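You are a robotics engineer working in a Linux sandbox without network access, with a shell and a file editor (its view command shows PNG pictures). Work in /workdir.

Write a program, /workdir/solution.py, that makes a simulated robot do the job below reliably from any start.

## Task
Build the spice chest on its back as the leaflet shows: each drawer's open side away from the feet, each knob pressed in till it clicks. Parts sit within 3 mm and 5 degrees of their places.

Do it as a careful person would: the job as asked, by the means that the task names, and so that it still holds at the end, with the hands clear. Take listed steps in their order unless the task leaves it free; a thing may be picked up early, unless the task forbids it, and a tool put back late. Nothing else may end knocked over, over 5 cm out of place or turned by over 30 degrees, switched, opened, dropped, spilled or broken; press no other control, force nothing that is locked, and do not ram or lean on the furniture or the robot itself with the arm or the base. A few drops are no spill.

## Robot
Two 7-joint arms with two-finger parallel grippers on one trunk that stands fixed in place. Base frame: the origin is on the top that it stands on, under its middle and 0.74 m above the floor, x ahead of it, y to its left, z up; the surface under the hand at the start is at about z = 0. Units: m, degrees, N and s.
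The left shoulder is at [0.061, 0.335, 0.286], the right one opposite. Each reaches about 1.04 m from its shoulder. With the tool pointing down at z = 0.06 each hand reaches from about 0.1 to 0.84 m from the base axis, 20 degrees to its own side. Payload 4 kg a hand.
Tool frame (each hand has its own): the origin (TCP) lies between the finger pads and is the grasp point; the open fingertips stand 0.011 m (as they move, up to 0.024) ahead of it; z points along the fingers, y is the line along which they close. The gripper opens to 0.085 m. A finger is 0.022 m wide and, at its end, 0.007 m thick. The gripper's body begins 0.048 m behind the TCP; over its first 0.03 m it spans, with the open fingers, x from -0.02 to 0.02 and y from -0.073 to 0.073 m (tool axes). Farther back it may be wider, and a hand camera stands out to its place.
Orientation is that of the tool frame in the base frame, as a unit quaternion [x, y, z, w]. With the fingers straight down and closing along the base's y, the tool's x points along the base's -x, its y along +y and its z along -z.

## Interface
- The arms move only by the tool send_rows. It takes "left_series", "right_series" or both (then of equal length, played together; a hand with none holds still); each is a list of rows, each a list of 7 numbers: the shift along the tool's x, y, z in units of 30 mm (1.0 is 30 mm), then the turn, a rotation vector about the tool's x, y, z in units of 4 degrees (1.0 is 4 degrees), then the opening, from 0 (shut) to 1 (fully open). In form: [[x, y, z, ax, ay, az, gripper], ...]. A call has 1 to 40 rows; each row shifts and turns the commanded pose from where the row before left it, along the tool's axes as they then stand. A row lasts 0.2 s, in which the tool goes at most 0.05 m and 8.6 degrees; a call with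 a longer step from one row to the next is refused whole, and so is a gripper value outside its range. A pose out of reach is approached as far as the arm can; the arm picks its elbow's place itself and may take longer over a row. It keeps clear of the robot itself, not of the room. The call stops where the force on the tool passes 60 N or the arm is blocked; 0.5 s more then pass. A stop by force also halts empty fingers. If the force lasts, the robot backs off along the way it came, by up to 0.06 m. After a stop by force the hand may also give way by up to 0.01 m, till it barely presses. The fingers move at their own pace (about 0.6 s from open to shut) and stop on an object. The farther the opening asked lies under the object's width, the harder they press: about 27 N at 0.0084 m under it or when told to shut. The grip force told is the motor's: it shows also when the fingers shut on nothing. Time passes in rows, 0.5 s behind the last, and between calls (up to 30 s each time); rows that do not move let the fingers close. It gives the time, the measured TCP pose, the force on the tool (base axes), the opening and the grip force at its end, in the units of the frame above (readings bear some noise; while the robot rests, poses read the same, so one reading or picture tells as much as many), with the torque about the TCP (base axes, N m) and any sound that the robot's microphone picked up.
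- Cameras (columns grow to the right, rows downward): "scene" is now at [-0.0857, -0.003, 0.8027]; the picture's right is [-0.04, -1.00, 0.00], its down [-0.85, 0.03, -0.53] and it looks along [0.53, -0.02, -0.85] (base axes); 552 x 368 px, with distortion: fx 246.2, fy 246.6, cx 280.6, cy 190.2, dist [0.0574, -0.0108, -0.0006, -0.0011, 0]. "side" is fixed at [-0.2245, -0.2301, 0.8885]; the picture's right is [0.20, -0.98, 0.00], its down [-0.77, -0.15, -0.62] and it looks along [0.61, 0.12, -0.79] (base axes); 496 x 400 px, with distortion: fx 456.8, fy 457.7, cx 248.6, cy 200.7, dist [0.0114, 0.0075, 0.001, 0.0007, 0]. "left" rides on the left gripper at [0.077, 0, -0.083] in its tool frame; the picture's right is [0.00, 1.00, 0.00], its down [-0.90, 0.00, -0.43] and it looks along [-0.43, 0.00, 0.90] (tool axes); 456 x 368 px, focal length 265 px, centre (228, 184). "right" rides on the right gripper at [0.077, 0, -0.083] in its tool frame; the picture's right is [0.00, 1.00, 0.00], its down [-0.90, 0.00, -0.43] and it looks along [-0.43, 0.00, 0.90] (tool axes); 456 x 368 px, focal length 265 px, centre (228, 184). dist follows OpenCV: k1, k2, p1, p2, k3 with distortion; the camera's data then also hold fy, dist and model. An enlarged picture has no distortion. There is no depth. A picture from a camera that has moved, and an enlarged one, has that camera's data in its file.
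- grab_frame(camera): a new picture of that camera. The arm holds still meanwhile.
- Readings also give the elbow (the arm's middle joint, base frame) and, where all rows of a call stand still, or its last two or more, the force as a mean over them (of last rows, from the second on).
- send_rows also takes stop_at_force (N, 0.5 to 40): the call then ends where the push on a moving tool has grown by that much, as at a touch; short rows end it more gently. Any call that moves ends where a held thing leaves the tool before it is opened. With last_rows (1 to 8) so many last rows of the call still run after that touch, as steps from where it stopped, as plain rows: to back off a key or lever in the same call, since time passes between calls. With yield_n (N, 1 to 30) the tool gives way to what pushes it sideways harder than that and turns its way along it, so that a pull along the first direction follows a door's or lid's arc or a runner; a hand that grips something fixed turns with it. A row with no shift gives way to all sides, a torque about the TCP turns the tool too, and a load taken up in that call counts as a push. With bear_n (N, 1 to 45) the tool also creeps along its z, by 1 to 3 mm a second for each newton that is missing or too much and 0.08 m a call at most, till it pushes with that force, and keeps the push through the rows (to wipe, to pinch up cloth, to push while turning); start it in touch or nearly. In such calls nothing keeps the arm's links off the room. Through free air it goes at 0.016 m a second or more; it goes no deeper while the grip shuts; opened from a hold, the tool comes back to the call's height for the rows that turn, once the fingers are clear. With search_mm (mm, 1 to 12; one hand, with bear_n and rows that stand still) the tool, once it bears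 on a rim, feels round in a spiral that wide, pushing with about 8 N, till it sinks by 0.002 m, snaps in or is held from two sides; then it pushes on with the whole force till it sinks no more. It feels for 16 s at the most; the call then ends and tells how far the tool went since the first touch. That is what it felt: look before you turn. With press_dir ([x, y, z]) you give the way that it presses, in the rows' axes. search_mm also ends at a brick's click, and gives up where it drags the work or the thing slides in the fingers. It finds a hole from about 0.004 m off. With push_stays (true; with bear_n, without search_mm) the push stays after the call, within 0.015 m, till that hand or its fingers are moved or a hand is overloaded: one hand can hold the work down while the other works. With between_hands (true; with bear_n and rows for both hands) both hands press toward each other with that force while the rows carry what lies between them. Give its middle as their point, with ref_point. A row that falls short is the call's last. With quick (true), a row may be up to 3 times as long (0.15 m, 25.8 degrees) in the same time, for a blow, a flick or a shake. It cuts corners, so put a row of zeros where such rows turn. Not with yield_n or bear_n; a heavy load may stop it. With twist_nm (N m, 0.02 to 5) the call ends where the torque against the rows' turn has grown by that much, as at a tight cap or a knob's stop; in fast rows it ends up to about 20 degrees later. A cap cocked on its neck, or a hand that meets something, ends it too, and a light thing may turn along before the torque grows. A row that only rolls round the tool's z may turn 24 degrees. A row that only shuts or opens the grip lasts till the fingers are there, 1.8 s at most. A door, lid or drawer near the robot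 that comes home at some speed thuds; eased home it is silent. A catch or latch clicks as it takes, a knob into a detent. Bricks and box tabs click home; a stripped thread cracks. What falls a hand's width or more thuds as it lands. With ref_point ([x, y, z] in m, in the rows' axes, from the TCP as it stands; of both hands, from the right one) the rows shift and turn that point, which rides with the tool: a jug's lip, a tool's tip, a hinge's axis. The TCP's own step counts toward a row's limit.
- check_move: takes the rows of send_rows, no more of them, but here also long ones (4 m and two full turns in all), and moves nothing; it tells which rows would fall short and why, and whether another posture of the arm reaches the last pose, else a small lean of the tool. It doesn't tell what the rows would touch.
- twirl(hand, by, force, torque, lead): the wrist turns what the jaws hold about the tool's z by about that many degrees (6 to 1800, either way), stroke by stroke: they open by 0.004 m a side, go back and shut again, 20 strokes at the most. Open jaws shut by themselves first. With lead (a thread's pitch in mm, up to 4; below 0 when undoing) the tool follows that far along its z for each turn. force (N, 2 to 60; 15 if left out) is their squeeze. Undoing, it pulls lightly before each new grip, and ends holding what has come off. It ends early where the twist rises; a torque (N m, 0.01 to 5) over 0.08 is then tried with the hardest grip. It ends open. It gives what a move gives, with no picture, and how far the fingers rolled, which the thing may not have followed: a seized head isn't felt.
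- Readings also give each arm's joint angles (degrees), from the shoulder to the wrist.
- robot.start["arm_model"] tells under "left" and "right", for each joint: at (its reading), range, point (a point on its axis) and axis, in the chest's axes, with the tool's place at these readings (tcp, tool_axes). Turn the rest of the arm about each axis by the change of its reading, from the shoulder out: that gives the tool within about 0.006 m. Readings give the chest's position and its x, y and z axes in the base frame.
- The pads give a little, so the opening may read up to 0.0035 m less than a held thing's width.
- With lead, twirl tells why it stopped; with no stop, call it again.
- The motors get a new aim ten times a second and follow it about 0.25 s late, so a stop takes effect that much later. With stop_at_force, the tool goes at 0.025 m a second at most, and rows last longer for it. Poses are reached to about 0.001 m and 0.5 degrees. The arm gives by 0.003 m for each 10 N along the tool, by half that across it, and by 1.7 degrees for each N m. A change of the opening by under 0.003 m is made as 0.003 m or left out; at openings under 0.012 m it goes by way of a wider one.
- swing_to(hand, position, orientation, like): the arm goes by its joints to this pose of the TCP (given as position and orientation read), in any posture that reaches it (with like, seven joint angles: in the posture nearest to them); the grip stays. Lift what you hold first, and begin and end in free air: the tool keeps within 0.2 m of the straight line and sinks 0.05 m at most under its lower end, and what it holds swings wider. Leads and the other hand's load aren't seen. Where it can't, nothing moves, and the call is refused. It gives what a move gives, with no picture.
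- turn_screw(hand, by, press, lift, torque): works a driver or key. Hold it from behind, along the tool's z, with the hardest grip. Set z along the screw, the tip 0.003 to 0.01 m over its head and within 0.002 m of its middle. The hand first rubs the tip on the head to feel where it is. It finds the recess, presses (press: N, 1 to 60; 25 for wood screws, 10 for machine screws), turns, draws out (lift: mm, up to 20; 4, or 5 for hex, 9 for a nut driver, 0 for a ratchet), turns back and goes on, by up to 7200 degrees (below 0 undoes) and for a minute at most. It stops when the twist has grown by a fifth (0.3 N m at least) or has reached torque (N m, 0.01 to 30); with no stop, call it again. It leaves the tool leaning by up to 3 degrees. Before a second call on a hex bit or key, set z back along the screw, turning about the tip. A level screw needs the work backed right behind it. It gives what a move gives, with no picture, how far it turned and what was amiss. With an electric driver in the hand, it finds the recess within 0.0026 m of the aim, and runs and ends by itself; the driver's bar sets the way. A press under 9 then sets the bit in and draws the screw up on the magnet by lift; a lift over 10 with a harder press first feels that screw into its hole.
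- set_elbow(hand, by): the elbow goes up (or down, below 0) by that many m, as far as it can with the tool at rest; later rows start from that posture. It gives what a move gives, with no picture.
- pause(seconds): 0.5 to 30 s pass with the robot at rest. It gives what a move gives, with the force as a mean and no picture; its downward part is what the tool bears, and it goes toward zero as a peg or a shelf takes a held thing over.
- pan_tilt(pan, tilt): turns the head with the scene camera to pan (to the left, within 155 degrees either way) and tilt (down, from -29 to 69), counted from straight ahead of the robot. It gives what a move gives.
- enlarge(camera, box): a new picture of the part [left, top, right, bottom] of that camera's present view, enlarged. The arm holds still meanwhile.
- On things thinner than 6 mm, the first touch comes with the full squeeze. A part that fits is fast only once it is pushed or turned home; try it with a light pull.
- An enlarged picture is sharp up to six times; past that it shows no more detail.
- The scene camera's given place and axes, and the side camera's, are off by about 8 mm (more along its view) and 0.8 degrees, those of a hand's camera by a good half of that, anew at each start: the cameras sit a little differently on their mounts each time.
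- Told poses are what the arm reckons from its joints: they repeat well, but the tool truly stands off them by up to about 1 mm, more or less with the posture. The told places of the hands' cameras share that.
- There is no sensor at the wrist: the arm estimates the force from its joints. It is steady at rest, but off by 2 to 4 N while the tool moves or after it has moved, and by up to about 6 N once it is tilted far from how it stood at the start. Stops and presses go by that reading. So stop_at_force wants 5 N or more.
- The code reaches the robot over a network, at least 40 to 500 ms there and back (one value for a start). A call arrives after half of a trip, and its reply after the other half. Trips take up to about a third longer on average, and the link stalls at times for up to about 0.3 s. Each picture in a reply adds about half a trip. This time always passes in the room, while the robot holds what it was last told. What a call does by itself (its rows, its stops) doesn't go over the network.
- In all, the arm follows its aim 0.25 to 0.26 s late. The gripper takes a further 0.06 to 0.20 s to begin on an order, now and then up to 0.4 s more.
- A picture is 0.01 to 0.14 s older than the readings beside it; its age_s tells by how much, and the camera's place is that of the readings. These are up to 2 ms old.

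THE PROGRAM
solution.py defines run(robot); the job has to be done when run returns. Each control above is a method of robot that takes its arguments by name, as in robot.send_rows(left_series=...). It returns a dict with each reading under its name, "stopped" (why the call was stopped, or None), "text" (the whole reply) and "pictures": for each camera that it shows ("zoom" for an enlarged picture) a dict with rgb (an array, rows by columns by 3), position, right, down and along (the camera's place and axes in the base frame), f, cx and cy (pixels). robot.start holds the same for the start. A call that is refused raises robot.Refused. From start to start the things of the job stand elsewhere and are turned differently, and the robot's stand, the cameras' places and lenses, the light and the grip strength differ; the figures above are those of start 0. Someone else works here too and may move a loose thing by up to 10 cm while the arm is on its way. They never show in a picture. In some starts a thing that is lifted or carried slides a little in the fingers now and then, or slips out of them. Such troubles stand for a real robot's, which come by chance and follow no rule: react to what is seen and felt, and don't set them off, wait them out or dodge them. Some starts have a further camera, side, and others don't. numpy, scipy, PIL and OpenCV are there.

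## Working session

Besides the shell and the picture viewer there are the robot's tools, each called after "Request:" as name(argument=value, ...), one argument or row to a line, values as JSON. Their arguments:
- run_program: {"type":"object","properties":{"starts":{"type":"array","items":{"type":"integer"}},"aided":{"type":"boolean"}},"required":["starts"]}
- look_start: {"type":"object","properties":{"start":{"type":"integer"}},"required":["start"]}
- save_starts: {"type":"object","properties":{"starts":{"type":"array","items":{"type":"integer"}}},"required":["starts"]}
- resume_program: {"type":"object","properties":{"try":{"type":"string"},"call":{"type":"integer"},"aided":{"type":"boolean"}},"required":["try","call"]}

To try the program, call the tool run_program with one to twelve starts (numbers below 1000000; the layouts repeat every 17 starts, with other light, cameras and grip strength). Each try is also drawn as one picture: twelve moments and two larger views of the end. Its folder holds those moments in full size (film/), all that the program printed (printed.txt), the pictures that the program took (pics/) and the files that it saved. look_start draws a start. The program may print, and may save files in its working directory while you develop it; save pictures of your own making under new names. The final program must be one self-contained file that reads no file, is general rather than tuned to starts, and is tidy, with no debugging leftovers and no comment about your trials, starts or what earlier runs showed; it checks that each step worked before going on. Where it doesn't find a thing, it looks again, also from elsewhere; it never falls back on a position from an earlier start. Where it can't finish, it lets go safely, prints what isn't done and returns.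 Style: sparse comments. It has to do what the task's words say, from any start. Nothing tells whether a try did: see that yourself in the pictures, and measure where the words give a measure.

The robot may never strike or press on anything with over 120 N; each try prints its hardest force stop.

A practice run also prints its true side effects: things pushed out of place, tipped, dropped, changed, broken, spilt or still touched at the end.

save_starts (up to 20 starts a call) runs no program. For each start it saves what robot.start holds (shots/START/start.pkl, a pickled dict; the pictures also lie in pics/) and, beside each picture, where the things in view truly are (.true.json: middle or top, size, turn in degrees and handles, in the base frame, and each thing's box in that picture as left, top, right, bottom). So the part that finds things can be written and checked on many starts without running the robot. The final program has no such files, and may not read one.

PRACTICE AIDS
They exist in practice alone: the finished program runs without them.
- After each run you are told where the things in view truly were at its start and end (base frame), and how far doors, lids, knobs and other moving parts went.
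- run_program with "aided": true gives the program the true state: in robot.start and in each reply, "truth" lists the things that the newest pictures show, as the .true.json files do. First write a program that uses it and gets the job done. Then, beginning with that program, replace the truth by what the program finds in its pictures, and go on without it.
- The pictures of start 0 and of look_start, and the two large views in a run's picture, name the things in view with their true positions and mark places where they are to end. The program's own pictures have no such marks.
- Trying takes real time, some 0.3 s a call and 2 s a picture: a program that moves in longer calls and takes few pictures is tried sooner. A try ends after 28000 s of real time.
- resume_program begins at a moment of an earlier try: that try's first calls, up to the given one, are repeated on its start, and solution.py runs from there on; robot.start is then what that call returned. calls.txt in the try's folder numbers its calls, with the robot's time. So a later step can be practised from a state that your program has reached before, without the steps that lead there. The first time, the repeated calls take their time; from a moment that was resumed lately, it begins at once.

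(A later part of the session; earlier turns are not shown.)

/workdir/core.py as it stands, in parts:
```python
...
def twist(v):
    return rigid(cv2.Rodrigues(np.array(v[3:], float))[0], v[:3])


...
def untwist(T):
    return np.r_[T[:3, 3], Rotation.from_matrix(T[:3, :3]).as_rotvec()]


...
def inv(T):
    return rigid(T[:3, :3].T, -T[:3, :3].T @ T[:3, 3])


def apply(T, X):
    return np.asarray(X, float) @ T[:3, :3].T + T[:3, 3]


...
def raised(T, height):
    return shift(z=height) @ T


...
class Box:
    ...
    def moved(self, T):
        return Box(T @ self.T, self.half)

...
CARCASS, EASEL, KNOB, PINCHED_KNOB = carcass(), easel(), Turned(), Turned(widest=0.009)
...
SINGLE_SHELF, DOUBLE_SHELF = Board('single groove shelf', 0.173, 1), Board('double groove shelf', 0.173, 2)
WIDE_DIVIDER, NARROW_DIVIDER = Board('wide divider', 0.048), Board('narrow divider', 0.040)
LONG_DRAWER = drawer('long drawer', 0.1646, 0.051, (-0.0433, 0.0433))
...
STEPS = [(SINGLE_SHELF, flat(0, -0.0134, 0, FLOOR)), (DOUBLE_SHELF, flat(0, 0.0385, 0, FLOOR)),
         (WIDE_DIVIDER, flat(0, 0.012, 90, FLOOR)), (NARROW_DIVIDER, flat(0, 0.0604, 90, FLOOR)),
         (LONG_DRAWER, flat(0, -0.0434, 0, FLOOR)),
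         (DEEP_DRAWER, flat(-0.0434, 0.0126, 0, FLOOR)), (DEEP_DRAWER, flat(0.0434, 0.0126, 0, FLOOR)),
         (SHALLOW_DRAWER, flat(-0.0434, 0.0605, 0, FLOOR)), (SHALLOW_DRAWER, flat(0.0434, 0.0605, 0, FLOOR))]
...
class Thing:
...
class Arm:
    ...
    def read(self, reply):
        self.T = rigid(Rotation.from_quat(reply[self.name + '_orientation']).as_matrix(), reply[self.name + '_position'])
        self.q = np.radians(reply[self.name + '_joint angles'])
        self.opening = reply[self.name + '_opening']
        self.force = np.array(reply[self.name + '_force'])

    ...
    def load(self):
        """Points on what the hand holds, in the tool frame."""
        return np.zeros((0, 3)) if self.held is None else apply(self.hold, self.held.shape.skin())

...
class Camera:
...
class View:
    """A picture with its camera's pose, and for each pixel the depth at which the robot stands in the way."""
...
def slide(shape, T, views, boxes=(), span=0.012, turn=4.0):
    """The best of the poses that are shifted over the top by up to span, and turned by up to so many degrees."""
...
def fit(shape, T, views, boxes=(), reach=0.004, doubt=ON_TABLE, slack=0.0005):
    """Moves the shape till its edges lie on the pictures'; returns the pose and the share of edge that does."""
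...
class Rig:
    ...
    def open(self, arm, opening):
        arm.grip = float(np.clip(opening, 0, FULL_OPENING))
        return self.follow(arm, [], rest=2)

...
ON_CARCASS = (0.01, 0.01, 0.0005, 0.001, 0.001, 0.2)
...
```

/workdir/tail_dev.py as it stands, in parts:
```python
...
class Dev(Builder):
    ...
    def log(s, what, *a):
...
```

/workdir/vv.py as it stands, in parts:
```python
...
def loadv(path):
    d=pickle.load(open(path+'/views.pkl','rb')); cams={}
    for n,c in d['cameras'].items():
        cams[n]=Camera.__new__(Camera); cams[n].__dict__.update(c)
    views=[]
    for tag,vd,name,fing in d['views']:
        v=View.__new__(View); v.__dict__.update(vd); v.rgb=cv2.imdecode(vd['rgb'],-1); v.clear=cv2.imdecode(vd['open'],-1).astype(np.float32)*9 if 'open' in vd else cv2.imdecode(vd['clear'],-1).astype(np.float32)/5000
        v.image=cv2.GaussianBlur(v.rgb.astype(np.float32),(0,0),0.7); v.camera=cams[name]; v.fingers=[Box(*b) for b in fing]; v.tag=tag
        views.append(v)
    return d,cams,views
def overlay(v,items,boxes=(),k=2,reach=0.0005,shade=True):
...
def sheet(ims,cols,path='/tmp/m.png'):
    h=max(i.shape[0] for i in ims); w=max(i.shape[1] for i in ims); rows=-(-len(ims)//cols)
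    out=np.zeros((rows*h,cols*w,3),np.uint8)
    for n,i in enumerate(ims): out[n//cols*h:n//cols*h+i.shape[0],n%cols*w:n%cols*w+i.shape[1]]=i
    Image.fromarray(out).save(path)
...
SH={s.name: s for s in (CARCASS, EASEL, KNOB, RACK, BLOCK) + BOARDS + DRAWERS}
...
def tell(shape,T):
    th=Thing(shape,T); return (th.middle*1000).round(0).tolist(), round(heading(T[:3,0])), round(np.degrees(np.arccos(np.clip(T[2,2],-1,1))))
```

View /tmp/m.png

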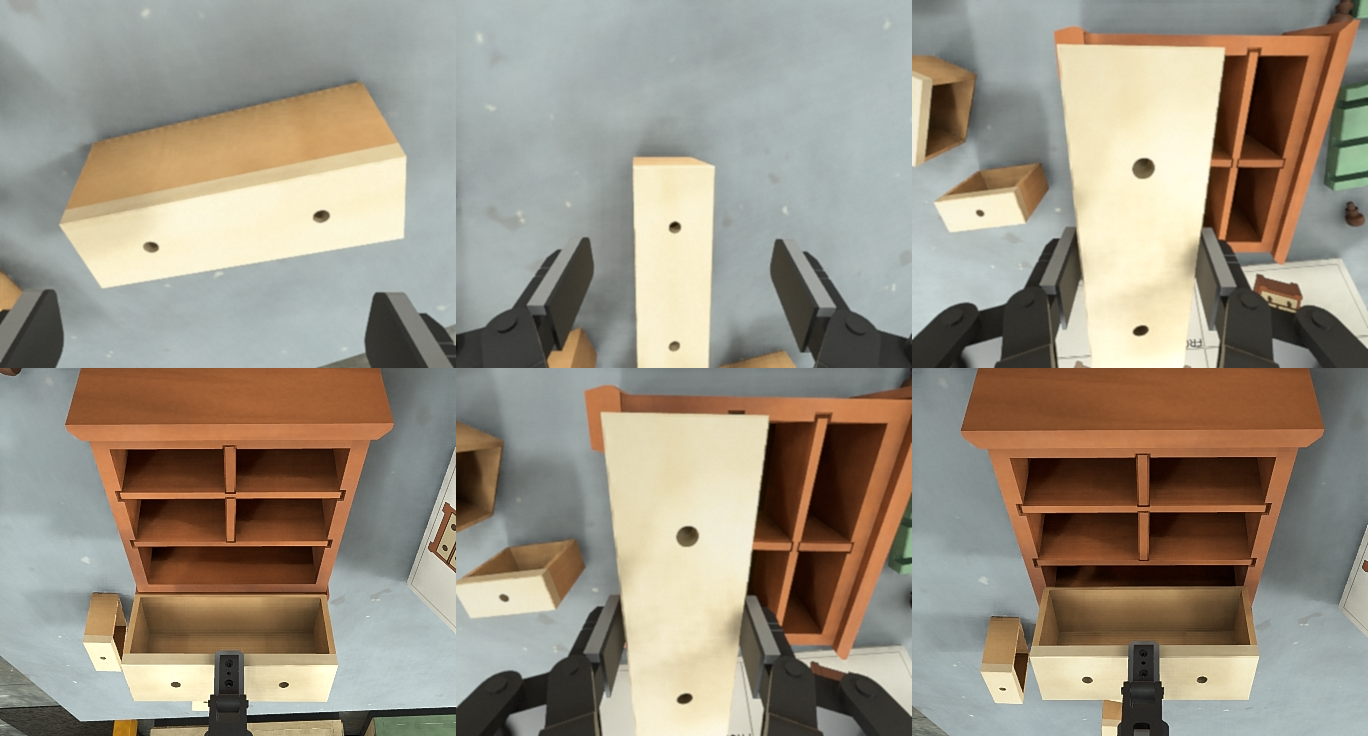

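```bash
cd /workdir && cat runs/028_start34/pics/351_zoom.json | head -c 600; echo; cat >> vv.py <<'E'
def picv(folder,name,cams,cam,opening):
    j=json.load(open(f'{folder}/pics/{name}.json')); j=j.get('camera',j)
    pic=dict(j,rgb=np.array(Image.open(f'{folder}/pics/{name}.png').convert('RGB')))
    return View(pic,cams[cam],np.array([[9,9,9,.01]]),opening)
def state_cams(folder,step):
    st=pickle.loads(pickle.load(open(folder+'/states.pkl','rb'))[step]); cams={}
    for n,c in st['cameras'].items():
        cams[n]=Camera.__new__(Camera); cams[n].__dict__.update(c)
    return st,cams
E
cat > t_tmp.py <<'E'
from vv import *
f='runs/028_start34'
st,cams=state_cams(f,4)
chest=st['things'][1][1]['T']
a=picv(f,'355_left',cams,'left',0.051); b=picv(f,'356_zoom',cams,'right',0.085)
for v in (a,b):
    T,sh=fit(CARCASS,slide(CARCASS,chest,[v],(),0.006,2),[v],(),0.002,ON_CARCASS); print(sh,T[:3,3])
    v.told=chest@inv(T)@v.told
T0=raised(chest@STEPS[4][1],0.089)
ims=[]
for vs in ([a],[b],[a,b]):
  for doubt in ((0.003,0.003,0.003,0.004,0.03,0.004),(0.003,0.003,0.003,0.05,0.03,0.02)):
    T,sh=fit(LONG_DRAWER,T0,vs,(),0.004,doubt); print(len(vs),round(sh,2),(untwist(inv(T0)@T)*(1000,1000,1000,57,57,57)).round(2),(inv(a.tool)@T)[1].round(4))
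ims+=[overlay(v,[(LONG_DRAWER,T)],k=2) for v in (a,b)]
sheet(ims,2)
E
python3 t_tmp.py
```

```text
{"position": [0.1655, 0.0673, 0.3562], "right": [0.1164, 0.9932, -0.0014], "down": [0.4509, -0.0516, 0.891], "along": [0.8849, -0.1043, -0.4538], "f": 436.6, "cx": 233.8, "cy": 302.9, "age_s": 0.054}
0.5095785440613027 [ 4.41050394e-01  3.59134439e-02 -1.48642453e-04]
0.7727272727272727 [0.44219712 0.03585696 0.00048586]
1 0.69 [-1.8   0.05 -0.28 -0.    1.17  0.12] [-4.6e-03  1.0e+00 -4.9e-03  6.0e-04]
1 0.69 [-1.59 -0.32 -0.23 -0.33  1.03  0.24] [-2.7e-03  1.0e+00  8.0e-04  2.0e-04]
1 0.43 [-0.62  0.7  -1.67 -0.05  0.24 -0.02] [-0.0072  1.     -0.004   0.0012]
1 0.45 [ 0.22 -2.24  1.15 -3.74 -0.09  0.  ] [-0.0068  0.9981  0.0608 -0.0017]
2 0.49 [-2.5   0.02 -0.8  -0.04  1.74  0.08] [-5.4e-03  1.0e+00 -4.4e-03  6.0e-04]
2 0.53 [-1.07 -4.09 -0.14 -3.36  0.65  0.21] [-0.0035  0.9985  0.054  -0.0036]
```

View /tmp/m.png

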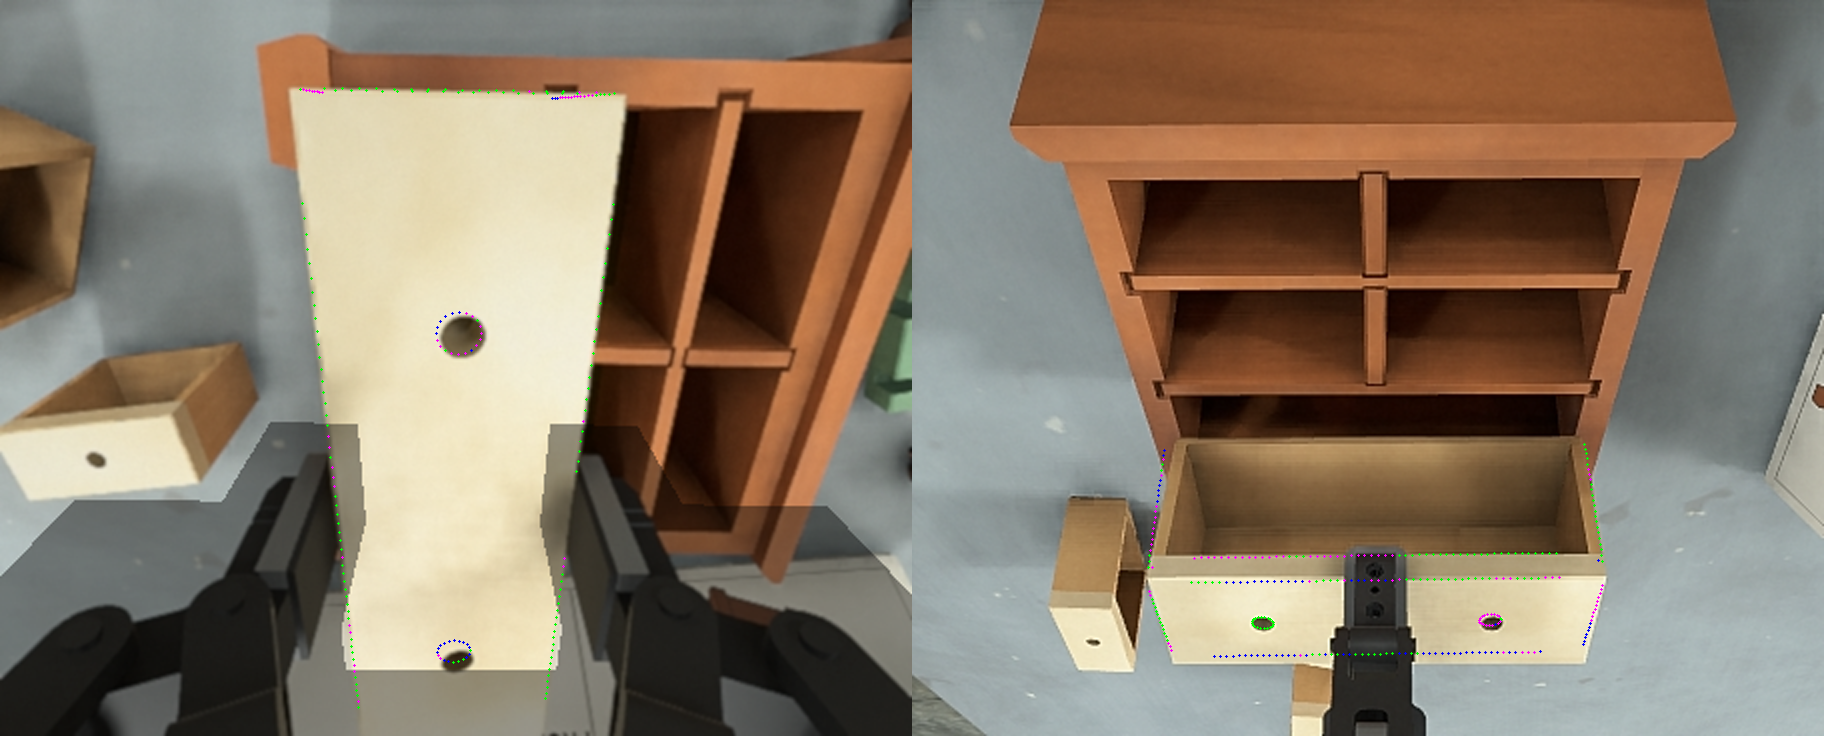

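```bash
cd /workdir && cat > t_tmp.py <<'E'
from vv import *
f='runs/028_start34'
st,cams=state_cams(f,4)
chest=st['things'][1][1]['T']
a=picv(f,'355_left',cams,'left',0.051); b=picv(f,'356_zoom',cams,'right',0.085)
T0=raised(chest@STEPS[4][1],0.089)
for v in (a,b):
    bx=[LONG_DRAWER.bounds.moved(T0)]
    T,sh=fit(CARCASS,slide(CARCASS,chest,[v],bx,0.006,2),[v],bx,0.002,ON_CARCASS); print(sh,T[:3,3])
    v.told=chest@inv(T)@v.told
rng=np.random.default_rng(0)
for vs in ([a],[b],[a,b]):
    res=[]
    for i in range(60):
        S=T0@twist(rng.normal(size=6)*(.002,.001,.003,.01,.02,.003))
        res.append(fit(LONG_DRAWER,S,vs,(),0.002,(0.01,0.01,0.01,0.05,0.05,0.05)))
    res.sort(key=lambda r:-r[1])
    for T,sh in res[:3]: print(len(vs),round(sh,2),(untwist(inv(T0)@T)*(1000,1000,1000,57,57,57)).round(2),(inv(a.tool)@T)[1].round(4))
T=res[0][0]
ims=[overlay(v,[(LONG_DRAWER,T)],k=2) for v in (a,b)]
sheet(ims,2)
print([ (untwist(c.mount)*(1000,1000,1000,57,57,57)).round(2) for c in cams.values()])
E
python3 t_tmp.py
```

```text
0.9041095890410958 [ 4.41056834e-01  3.59141218e-02 -1.49378600e-04]
1.0 [0.44221548 0.03585508 0.00048694]
1 0.71 [-1.9  -1.69 -0.17 -1.43  1.27  0.25] [-0.0028  0.9998  0.0202 -0.0012]
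1 0.7 [-1.62  0.63 -0.25  0.42  1.05  0.24] [-0.0026  0.9999 -0.0122  0.0012]
1 0.7 [-1.74 -0.54 -0.25 -0.52  1.15  0.25] [-0.0025  1.      0.0042 -0.    ]
1 0.57 [-0.11 -8.31  2.45 -6.81  0.49  1.3 ] [ 0.0155  0.9933  0.1144 -0.0078]
1 0.56 [ 2.82 -4.05  0.35 -4.01 -2.01  2.7 ] [ 0.0416  0.997   0.0648 -0.0036]
1 0.56 [-0.41 -7.67  2.45 -6.33  0.76  1.23] [ 0.0139  0.9943  0.1061 -0.0072]
2 0.72 [  0.31 -12.53   2.73 -10.09  -0.17   0.22] [-0.0027  0.9852  0.1714 -0.012 ]
2 0.7 [  0.17 -11.34   2.28  -9.14  -0.07   0.22] [-0.0029  0.9879  0.1549 -0.0108]
2 0.68 [  0.11 -11.12   2.2   -8.96  -0.03   0.22] [-0.003   0.9884  0.1517 -0.0106]
[array([ 0.06, -3.01,  1.04,  0.13,  0.24, -0.53]), array([ 3.55,  2.62,  0.59, -0.08,  0.02, -0.02]), array([ 6.98, -6.29, -3.51,  0.56,  0.8 ,  0.42])]
```

View /tmp/m.png

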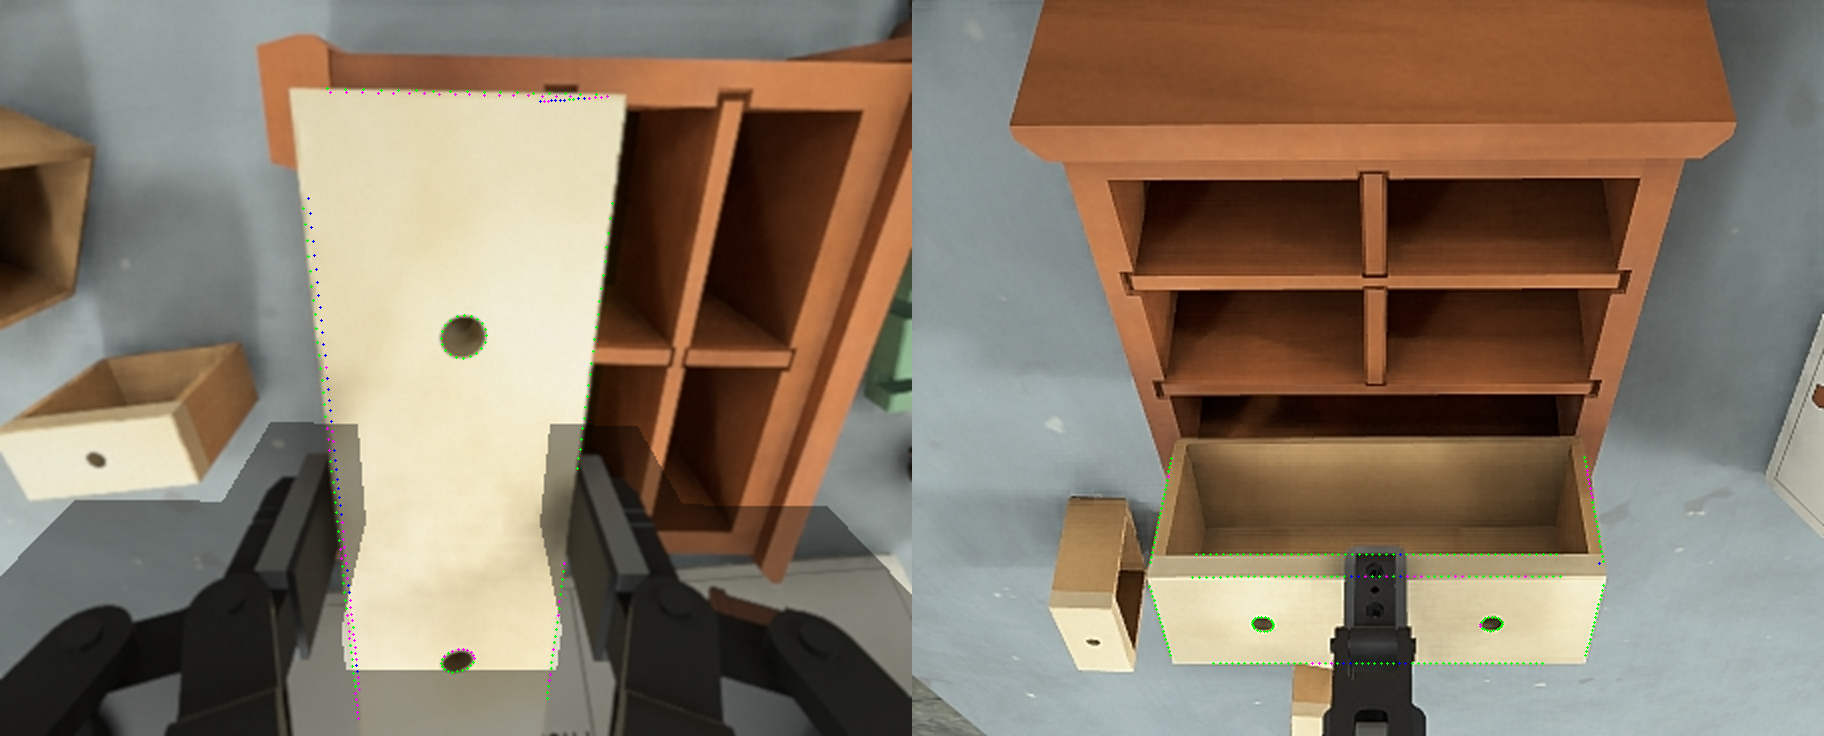

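```bash
cd /workdir && cat > t_tmp.py <<'E'
from vv import *
ims=[]
for f,tag,step in (('028_start37',367,8),('028_start37',341,7),('028_start33',415,7)):
    d,cams,views=loadv('runs/'+f)
    st=pickle.loads(pickle.load(open(f'runs/{f}/states.pkl','rb'))[step]); chest=st['things'][1][1]['T']
    things=[Thing(SH[n],t['T']) for n,t in st['things'] if t['seat'] is not None or n=='carcass']
    boxes=[b for t in things for b in t.boxes()]
    v=[v for v in views if v.tag<=tag][-1]
    chest,sh=fit(CARCASS,slide(CARCASS,chest,[v],(),0.006,2),[v],(),0.002,ON_CARCASS)
    shape,seat=STEPS[step]
    T,sh=fit(shape,chest@seat,[v],boxes,0.002,(0.001, 0.001, 0.002, 0.003, 0.02, 0.01), slack=0.0007); print(v.tag,sh)
    ims.append(overlay(v,[(shape,T)],boxes,k=2)[100:650,150:760])
    del d,views
sheet(ims,3)
E
python3 t_tmp.py
```

```text
367 0.5364238410596026
341 0.6490066225165563
415 0.5401459854014599
```

View /tmp/m.png

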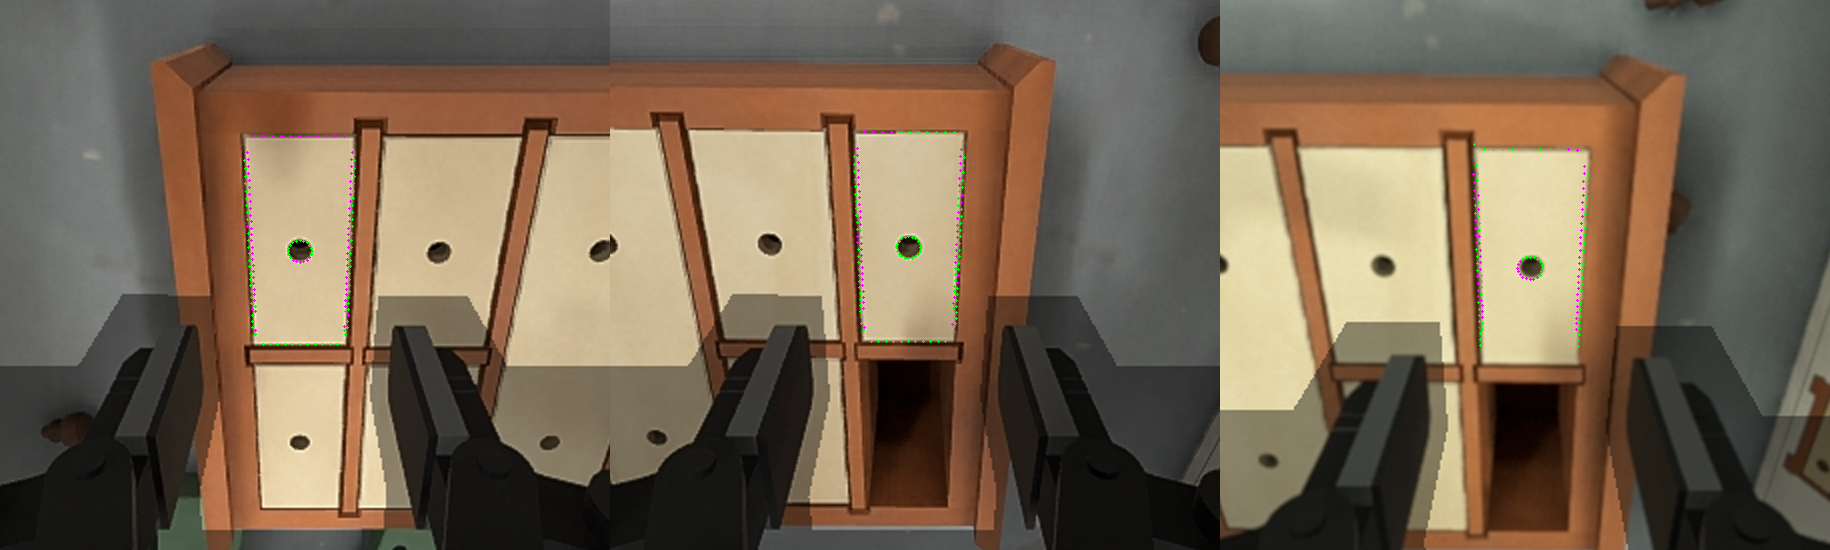

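```bash
cd /workdir && grep -A14 "step 6" runs/028_start33/log.txt | cut -c1-170; grep -A12 "^\[217 .*plan" runs/028_start36/log.txt | cut -c1-260; awk '/^\[255/{f=1} f' runs/028_start36/log.txt | head -14 | cut -c1-200; cat > t_tmp.py <<'E'
from vv import *
f='028_start33'
d,cams,views=loadv('runs/'+f)
S=pickle.load(open(f'runs/{f}/states.pkl','rb'))
for k in (0,6): print([(n,tell(SH[n],t['T'])) for n,t in pickle.loads(S[k])['things'] if 'drawer' in n or n=='leaflet'])
vs=[v for v in views if 300<=v.tag<=312]
sheet([v.rgb for v in vs],3)
E
python3 t_tmp.py
```

```text
[300 668s] step 6
[302 672s] hollow deep drawer -1 0.908 0.0175
[302 672s] plan deep drawer right 0.0 1.0  
[306 680s] sight 0.0462 0.9844 [-9.77 -6.55  0.   -0.01  0.   -5.86]
[306 680s] TROUBLE a deep drawer is not where it was
[311 691s] TROUBLE a deep drawer is not where it was
[337 751s] review [0.84 0.01 0.04] deep drawer
[337 751s] block 0.0 None
[337 751s] seek deep drawer ([774.0, 180.0, 51.0], -141, 95) 0.7327 0.1707 3.7812
[361 819s] review [ 0.45 -0.06  0.04] deep drawer
[361 819s] retrace shallow drawer 0.5725 True
[361 819s] block 0.0 None
[366 834s] hollow deep drawer 1 0.9138 0.0156
[366 834s] plan deep drawer right 0.0 1.0  
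[369 840s] sight 0.9858 0.0 [-0.37  0.92 -0.11 -0.01  0.01 -0.  ]
[217 445s] plan narrow divider left 5.1193 1.0  meeting
[221 462s] sight 0.6875 0.0 [-0.28 -0.62  0.3  -0.2  -0.01 -0.06]
[222 464s] near 0 [0.42 0.21 0.41] [-0.08 -0.14  0.09]
[224 468s] grip 0.0399 0.04 [ 0.27 -0.19  0.21 -0.08 -0.14  0.09]
[229 478s] hold 1 0.9406 [ 0.36  0.14  0.62 -0.33 -0.19  0.  ] 0.9406
[229 478s] plan narrow divider right 1.0 1.0  
[236 495s] sight 0.9626 0.0 [-0.01  0.38 -0.45  1.02  0.74  0.83]
[237 497s] near 0 [-0.07 -0.53 -0.08] [ 0.02  0.08 -0.09]
[239 501s] grip 0.008 0.008 [ 0.15 -0.13 -0.22  0.02  0.12  0.02]
[249 526s] route left NONE [-72.   4.   9.  91.  -1.  85.   1.] [152.  20.   0. 112.  16.  98.  15.] [0.12 0.67 0.37] [-0.]
[253 544s] swept left [0.01 0.64] [ -8.  52. -50.  24. -12. 107. -94.] [  1.  48.  -2.  24. -51. 112. -86.] left hand out of reach, approached as far as the arm can: row 12 (row 12: the arm would meet the other arm; short by 0.008 m and 1.0 degrees)
[253 544s] route left NONE [ -8.  52. -50.  24. -12. 107. -94.] [152.  20.   0. 112.  16.  98.  15.] [0.61 0.09 0.46] [-0.07]
[254 546s] swept left [0.01 0.64] [ -8.  52. -50.  24. -12. 107. -94.] [  1.  48.  -2.  24. -51. 112. -86.] left hand out of reach, approached as far as the arm can: row 1 (row 1: the arm would meet the other arm; short by 0.007 m and 1.0 degrees)
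[255 548s] swept left [0.01 0.64] [ -8.  52. -50.  24. -12. 107. -94.] [  1.  48.  -2.  24. -51. 112. -86.] left hand out of reach, approached as far as the arm can: row 1 (row 1: the arm would meet t
[261 569s] chest 0.9842 [204.55 158.37  -0.01] 7.6377
[262 569s] chest 0.8684 [204.85 158.82   0.11] 7.5746
[262 569s] hold 2 0.7592 [ 1.23 -0.79 -0.59  0.01 -0.87 -0.44] 0.7592
[265 572s] chest 0.9667 [204.33 158.57   0.11] 7.7058
[266 572s] chest 0.8518 [204.95 158.74   0.18] 7.5392
[266 572s] hold 2 0.752 [-0.19 -0.27 -0.29  0.05  0.33 -0.03] 0.752
[267 574s] near 0 [ 0.3   0.08 -0.15] [-0.18  0.15  0.03]
[268 578s] down -8.8383 [-0.9  0.3  2.4]
[269 578s] chest 1.0 [204.57 158.45   0.1 ] 7.5993
[270 578s] chest 0.8514 [204.93 158.78   0.2 ] 7.5587
[270 578s] hold 2 0.7169 [ 0.19  0.2   0.61 -0.03 -0.11 -0.03] 0.7169
[271 583s] down -0.002 [-0.44  0.77 -0.54] [-1.  -0.5  5.6]
[274 586s] chest 0.8924 [204.35 158.38   0.13] 7.5668
[('leaflet', ([584.0, 245.0, 132.0], -3, 0)), ('long drawer', ([234.0, -76.0, 40.0], 75, 0)), ('deep drawer', ([447.0, -57.0, 40.0], -133, 0)), ('shallow drawer', ([358.0, -213.0, 40.0], 80, 0)), ('deep drawer', ([405.0, 61.0, 40.0], 140, 0)), ('shallow drawer', ([130.0, 73.0, 40.0], 35, 0)), ('deep drawer', ([838.0, 12.0, 40.0], -2, 0))]
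[('leaflet', ([584.0, 245.0, 132.0], -3, 0)), ('long drawer', ([251.0, 231.0, 46.0], -90, 0)), ('deep drawer', ([447.0, -57.0, 40.0], -133, 0)), ('shallow drawer', ([358.0, -213.0, 40.0], 80, 0)), ('deep drawer', ([307.0, 274.0, 46.0], -90, 0)), ('shallow drawer', ([130.0, 73.0, 40.0], 35, 0)), ('deep drawer', ([838.0, 12.0, 40.0], -2, 0))]
```

View /tmp/m.png

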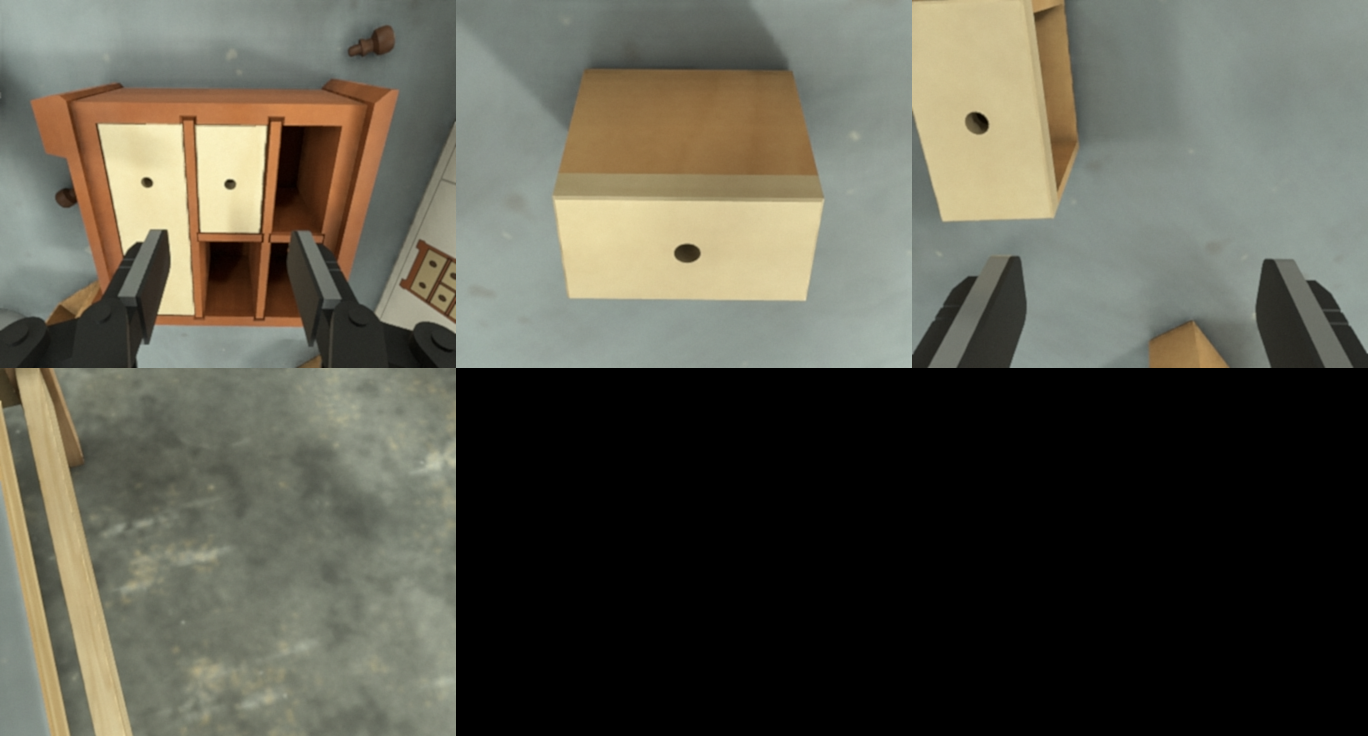

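```bash
cd /workdir && cat > t_div.py <<'E'
from vv import *
import re
for f in sorted(glob.glob(sys.argv[1])):
    if not os.path.exists(f+'/views.pkl'): continue
    d=pickle.load(open(f+'/views.pkl','rb')); L=open(f+'/log.txt').read().split('\n')
    chest=d['things'][1][1]
    for step,name in ((2,'wide divider'),(3,'narrow divider')):
        on=False; seq=[]; n=None
        for l in L:
            m=re.match(r'\[(\d+) \d+s\] (\w+) ?(.*)',l)
            if not m: continue
            if m[2]=='step': on=int(m[3])==step
            if on and m[2]=='near': seq.append('|')
            if on and m[2]=='plan': seq=[]; arm=m[3].split()[2]
            if on and m[2]=='down' and len(re.findall(r'\[',m[3]))==1: seq.append(str(round(float(m[3].split()[0]),1))); n=int(m[1])
        seat=[s for nm,T,s in d['things'] if nm==name and s is not None]
        if not seat or n is None: continue
        vs=[v for v in d['views'] if v[0]<n]; hand=[v for v in vs if v[2]==arm][-1]; side=vs[-1]
        P=chest@seat[0]; tool=inv(P)@hand[1]['tool']
        print(f[5:],name[:4],'seatx.y',round(seat[0][1,0]),'tool x',tool[:3,0].round(1),side[2],(apply(inv(P),side[1]['told'][:3,3])).round(2),' '.join(seq).replace('| |',''))
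E
python3 t_div.py 'runs/02[4-8]_*'
```

```text
024_start1 wide seatx.y 1 tool x [-1.  0. -0.] right [-0.    0.3   0.35]  -8.8
024_start1 narr seatx.y 1 tool x [-1.  0. -0.] right [-0.    0.3   0.35]  -8.0
024_start10 wide seatx.y 1 tool x [-1. -0. -0.] right [-0.21 -0.21  0.35]  -8.2
024_start10 narr seatx.y -1 tool x [-1. -0.  0.] right [0.21 0.21 0.35]  -3.1 -3.9 | -3.5 -4.0 | -9.3
024_start4 wide seatx.y -1 tool x [-1.  0. -0.] right [0.   0.3  0.35]  -8.1
024_start4 narr seatx.y -1 tool x [-1.  0. -0.] right [-0.    0.3   0.35]  -9.3
024_start9 wide seatx.y 1 tool x [-1.  0.  0.] right [0.   0.3  0.35]  -8.7
024_start9 narr seatx.y 1 tool x [-1. -0.  0.] right [0.   0.3  0.35]  -9.2
025_start11 wide seatx.y -1 tool x [-1. -0.  0.] right [0.   0.3  0.35]  -9.2
025_start11 narr seatx.y -1 tool x [-1. -0.  0.] right [0.   0.3  0.35]  -8.0
025_start12 wide seatx.y 1 tool x [ 1.   0.  -0.3] right [-0.   -0.3   0.35]  -10.1
025_start12 narr seatx.y 1 tool x [ 1.  -0.  -0.3] right [-0.   -0.3   0.35]  -9.9
025_start13 wide seatx.y -1 tool x [-1.  0.  0.] right [0.   0.3  0.35]  -4.2 -4.9 | -8.0
025_start13 narr seatx.y -1 tool x [-1.  0. -0.] right [0.   0.3  0.35]  -10.0
025_start14 wide seatx.y -1 tool x [-1. -0. -0.] right [0.   0.3  0.35]  -8.9
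025_start14 narr seatx.y -1 tool x [-1.  0. -0.] right [0.   0.3  0.35]  -9.2
025_start15 wide seatx.y -1 tool x [-1.  0. -0.] right [0.   0.3  0.35]  -8.4
025_start15 narr seatx.y -1 tool x [-1.  0.  0.] right [-0.    0.3   0.35]  -8.9
025_start16 wide seatx.y -1 tool x [-1.  0. -0.] right [-0.    0.3   0.35]  -3.5 -4.0 | -7.6
025_start16 narr seatx.y -1 tool x [-1.  0.  0.] right [-0.    0.3   0.35]  -8.8
026_start19 wide seatx.y -1 tool x [ 1.   0.  -0.3] right [0.15 0.26 0.35]  -4.5 -5.1 | -4.1 -4.9 | -0.6 | -4.0 -5.1 | -8.2
026_start19 narr seatx.y 1 tool x [-1.  -0.  -0.3] right [-0.15 -0.26  0.35]  -10.2
026_start20 wide seatx.y -1 tool x [-1. -0. -0.] right [0.   0.3  0.35]  -9.1
026_start20 narr seatx.y -1 tool x [-1. -0. -0.] right [-0.    0.3   0.35]  -8.6
026_start28 wide seatx.y -1 tool x [-1. -0. -0.] right [0.   0.3  0.35]  -3.8 -4.1 | -3.8 -4.1 | -0.6 | -9.6
026_start28 narr seatx.y -1 tool x [-1. -0. -0.] right [0.   0.3  0.35]  -9.5
026_start29 wide seatx.y 1 tool x [ 1.  -0.  -0.3] right [-0.   -0.3   0.35]  -8.6
026_start29 narr seatx.y 1 tool x [ 1.   0.  -0.3] right [-0.   -0.3   0.35]  -8.7
028_start32 wide seatx.y -1 tool x [-1. -0. -0.] right [0.   0.3  0.35]  -9.2
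028_start32 narr seatx.y -1 tool x [-1. -0.  0.] right [0.   0.3  0.35]  -8.1
028_start33 wide seatx.y -1 tool x [-1.  0. -0.] right [0.   0.3  0.35]  -4.8 -5.1 | -8.2
028_start33 narr seatx.y -1 tool x [-1.  0. -0.] right [0.   0.3  0.35]  -8.6
028_start35 wide seatx.y -1 tool x [ 1. -0. -0.] right [ 0.   -0.3   0.35]  -9.4
028_start35 narr seatx.y 1 tool x [-1.  0.  0.] right [-0.    0.3   0.35]  -8.4
028_start36 wide seatx.y 1 tool x [-1.  -0.  -0.3] right [-0.15 -0.26  0.35]  -4.4 -4.7 | -9.8
028_start36 narr seatx.y -1 tool x [-1.  -0.  -0.2] left [-0.09 -0.33  0.27]  -8.8
028_start37 wide seatx.y -1 tool x [-1.  0. -0.] right [-0.    0.3   0.35]  -9.1
028_start37 narr seatx.y -1 tool x [-1.  0. -0.] right [-0.    0.3   0.35]  -8.7
028_start38 wide seatx.y -1 tool x [-1.  0. -0.] right [0.   0.3  0.35]  -9.8
028_start38 narr seatx.y -1 tool x [-1. -0. -0.] right [0.   0.3  0.35]  -8.5
028_start39 wide seatx.y -1 tool x [-1. -0.  0.] right [-0.15 -0.26  0.35]  -4.2 -5.0 | -4.7 -4.8 | 0.3 | -8.3
028_start39 narr seatx.y -1 tool x [-1.  0.  0.] right [-0.15 -0.26  0.35]  -9.2
```

```bash
cd /workdir && ls runs | tr '\n' ' '; for f in runs/01[89]_* runs/02[0-3]_*; do grep -o "WIDE_DIVIDER, flat([^)]*)" $f/solution.py; done | sort | uniq -c; python3 t_div.py 'runs/02[0-3]_*' 2>&1 | cut -c1-150; python3 t_div.py 'runs/01[5-9]_*' 2>&1 | cut -c1-150
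```

```text
002_start7 003_start7 004_start7 005_start7 006_start7 007_start0 007_start2 008_start1 008_start11 008_start12 008_start14 008_start3 008_start4 008_start6 008_start8 009_start2 009_start7 010_start2 010_start7 011_start7 012_start0 012_start2 012_start7 012_start9 013_start7 014_start7 015_start0 015_start2 015_start4 015_start9 016_start0 016_start2 016_start4 016_start9 017_start0 018_start1 018_start3 018_start5 018_start6 019_start0 020_start0 020_start3 020_start5 020_start6 021_start2 021_start4 021_start7 021_start8 022_start2 023_start2 024_start1 024_start10 024_start4 024_start9 025_start11 025_start12 025_start13 025_start14 025_start15 025_start16 026_start19 026_start20 026_start28 026_start29 026_start32 026_start33 028_start32 028_start33 028_start34 028_start35 028_start36 028_start37 028_start38 028_start39      14 WIDE_DIVIDER, flat(0, 0.0126, 90, FLOOR)
021_start2 wide seatx.y -1 tool x [ 1.   0.  -0.2] right [0.14 0.26 0.35]  -8.5
021_start2 narr seatx.y 1 tool x [-1.   0.  -0.2] right [-0.14 -0.26  0.35]  -8.7
021_start4 wide seatx.y -1 tool x [-1.  0.  0.] right [-0.    0.3   0.35]  -8.3
021_start4 narr seatx.y -1 tool x [-1.  0.  0.] right [0.   0.3  0.35]  -8.7 | -9.3
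021_start7 wide seatx.y -1 tool x [-1.  0.  0.] right [-0.    0.3   0.35]  -9.0
021_start7 narr seatx.y -1 tool x [-1.  0.  0.] right [-0.    0.3   0.35]  -7.8
021_start8 wide seatx.y -1 tool x [-1.  0. -0.] left [-0.   -0.3   0.35]  -4.9 -5.3 | -4.2 -4.5 | -4.5 -5.0 | -8.5
021_start8 narr seatx.y -1 tool x [-1. -0. -0.] left [-0.   -0.3   0.35]  -9.2
Traceback (most recent call last):
  File "/workdir/t_div.py", line 6, in <module>
    chest=d['things'][1][1]
          ~~~~~~~~~~~^^^
IndexError: list index out of rangegrep: runs/022_start2/solution.py: No such file or directory
```

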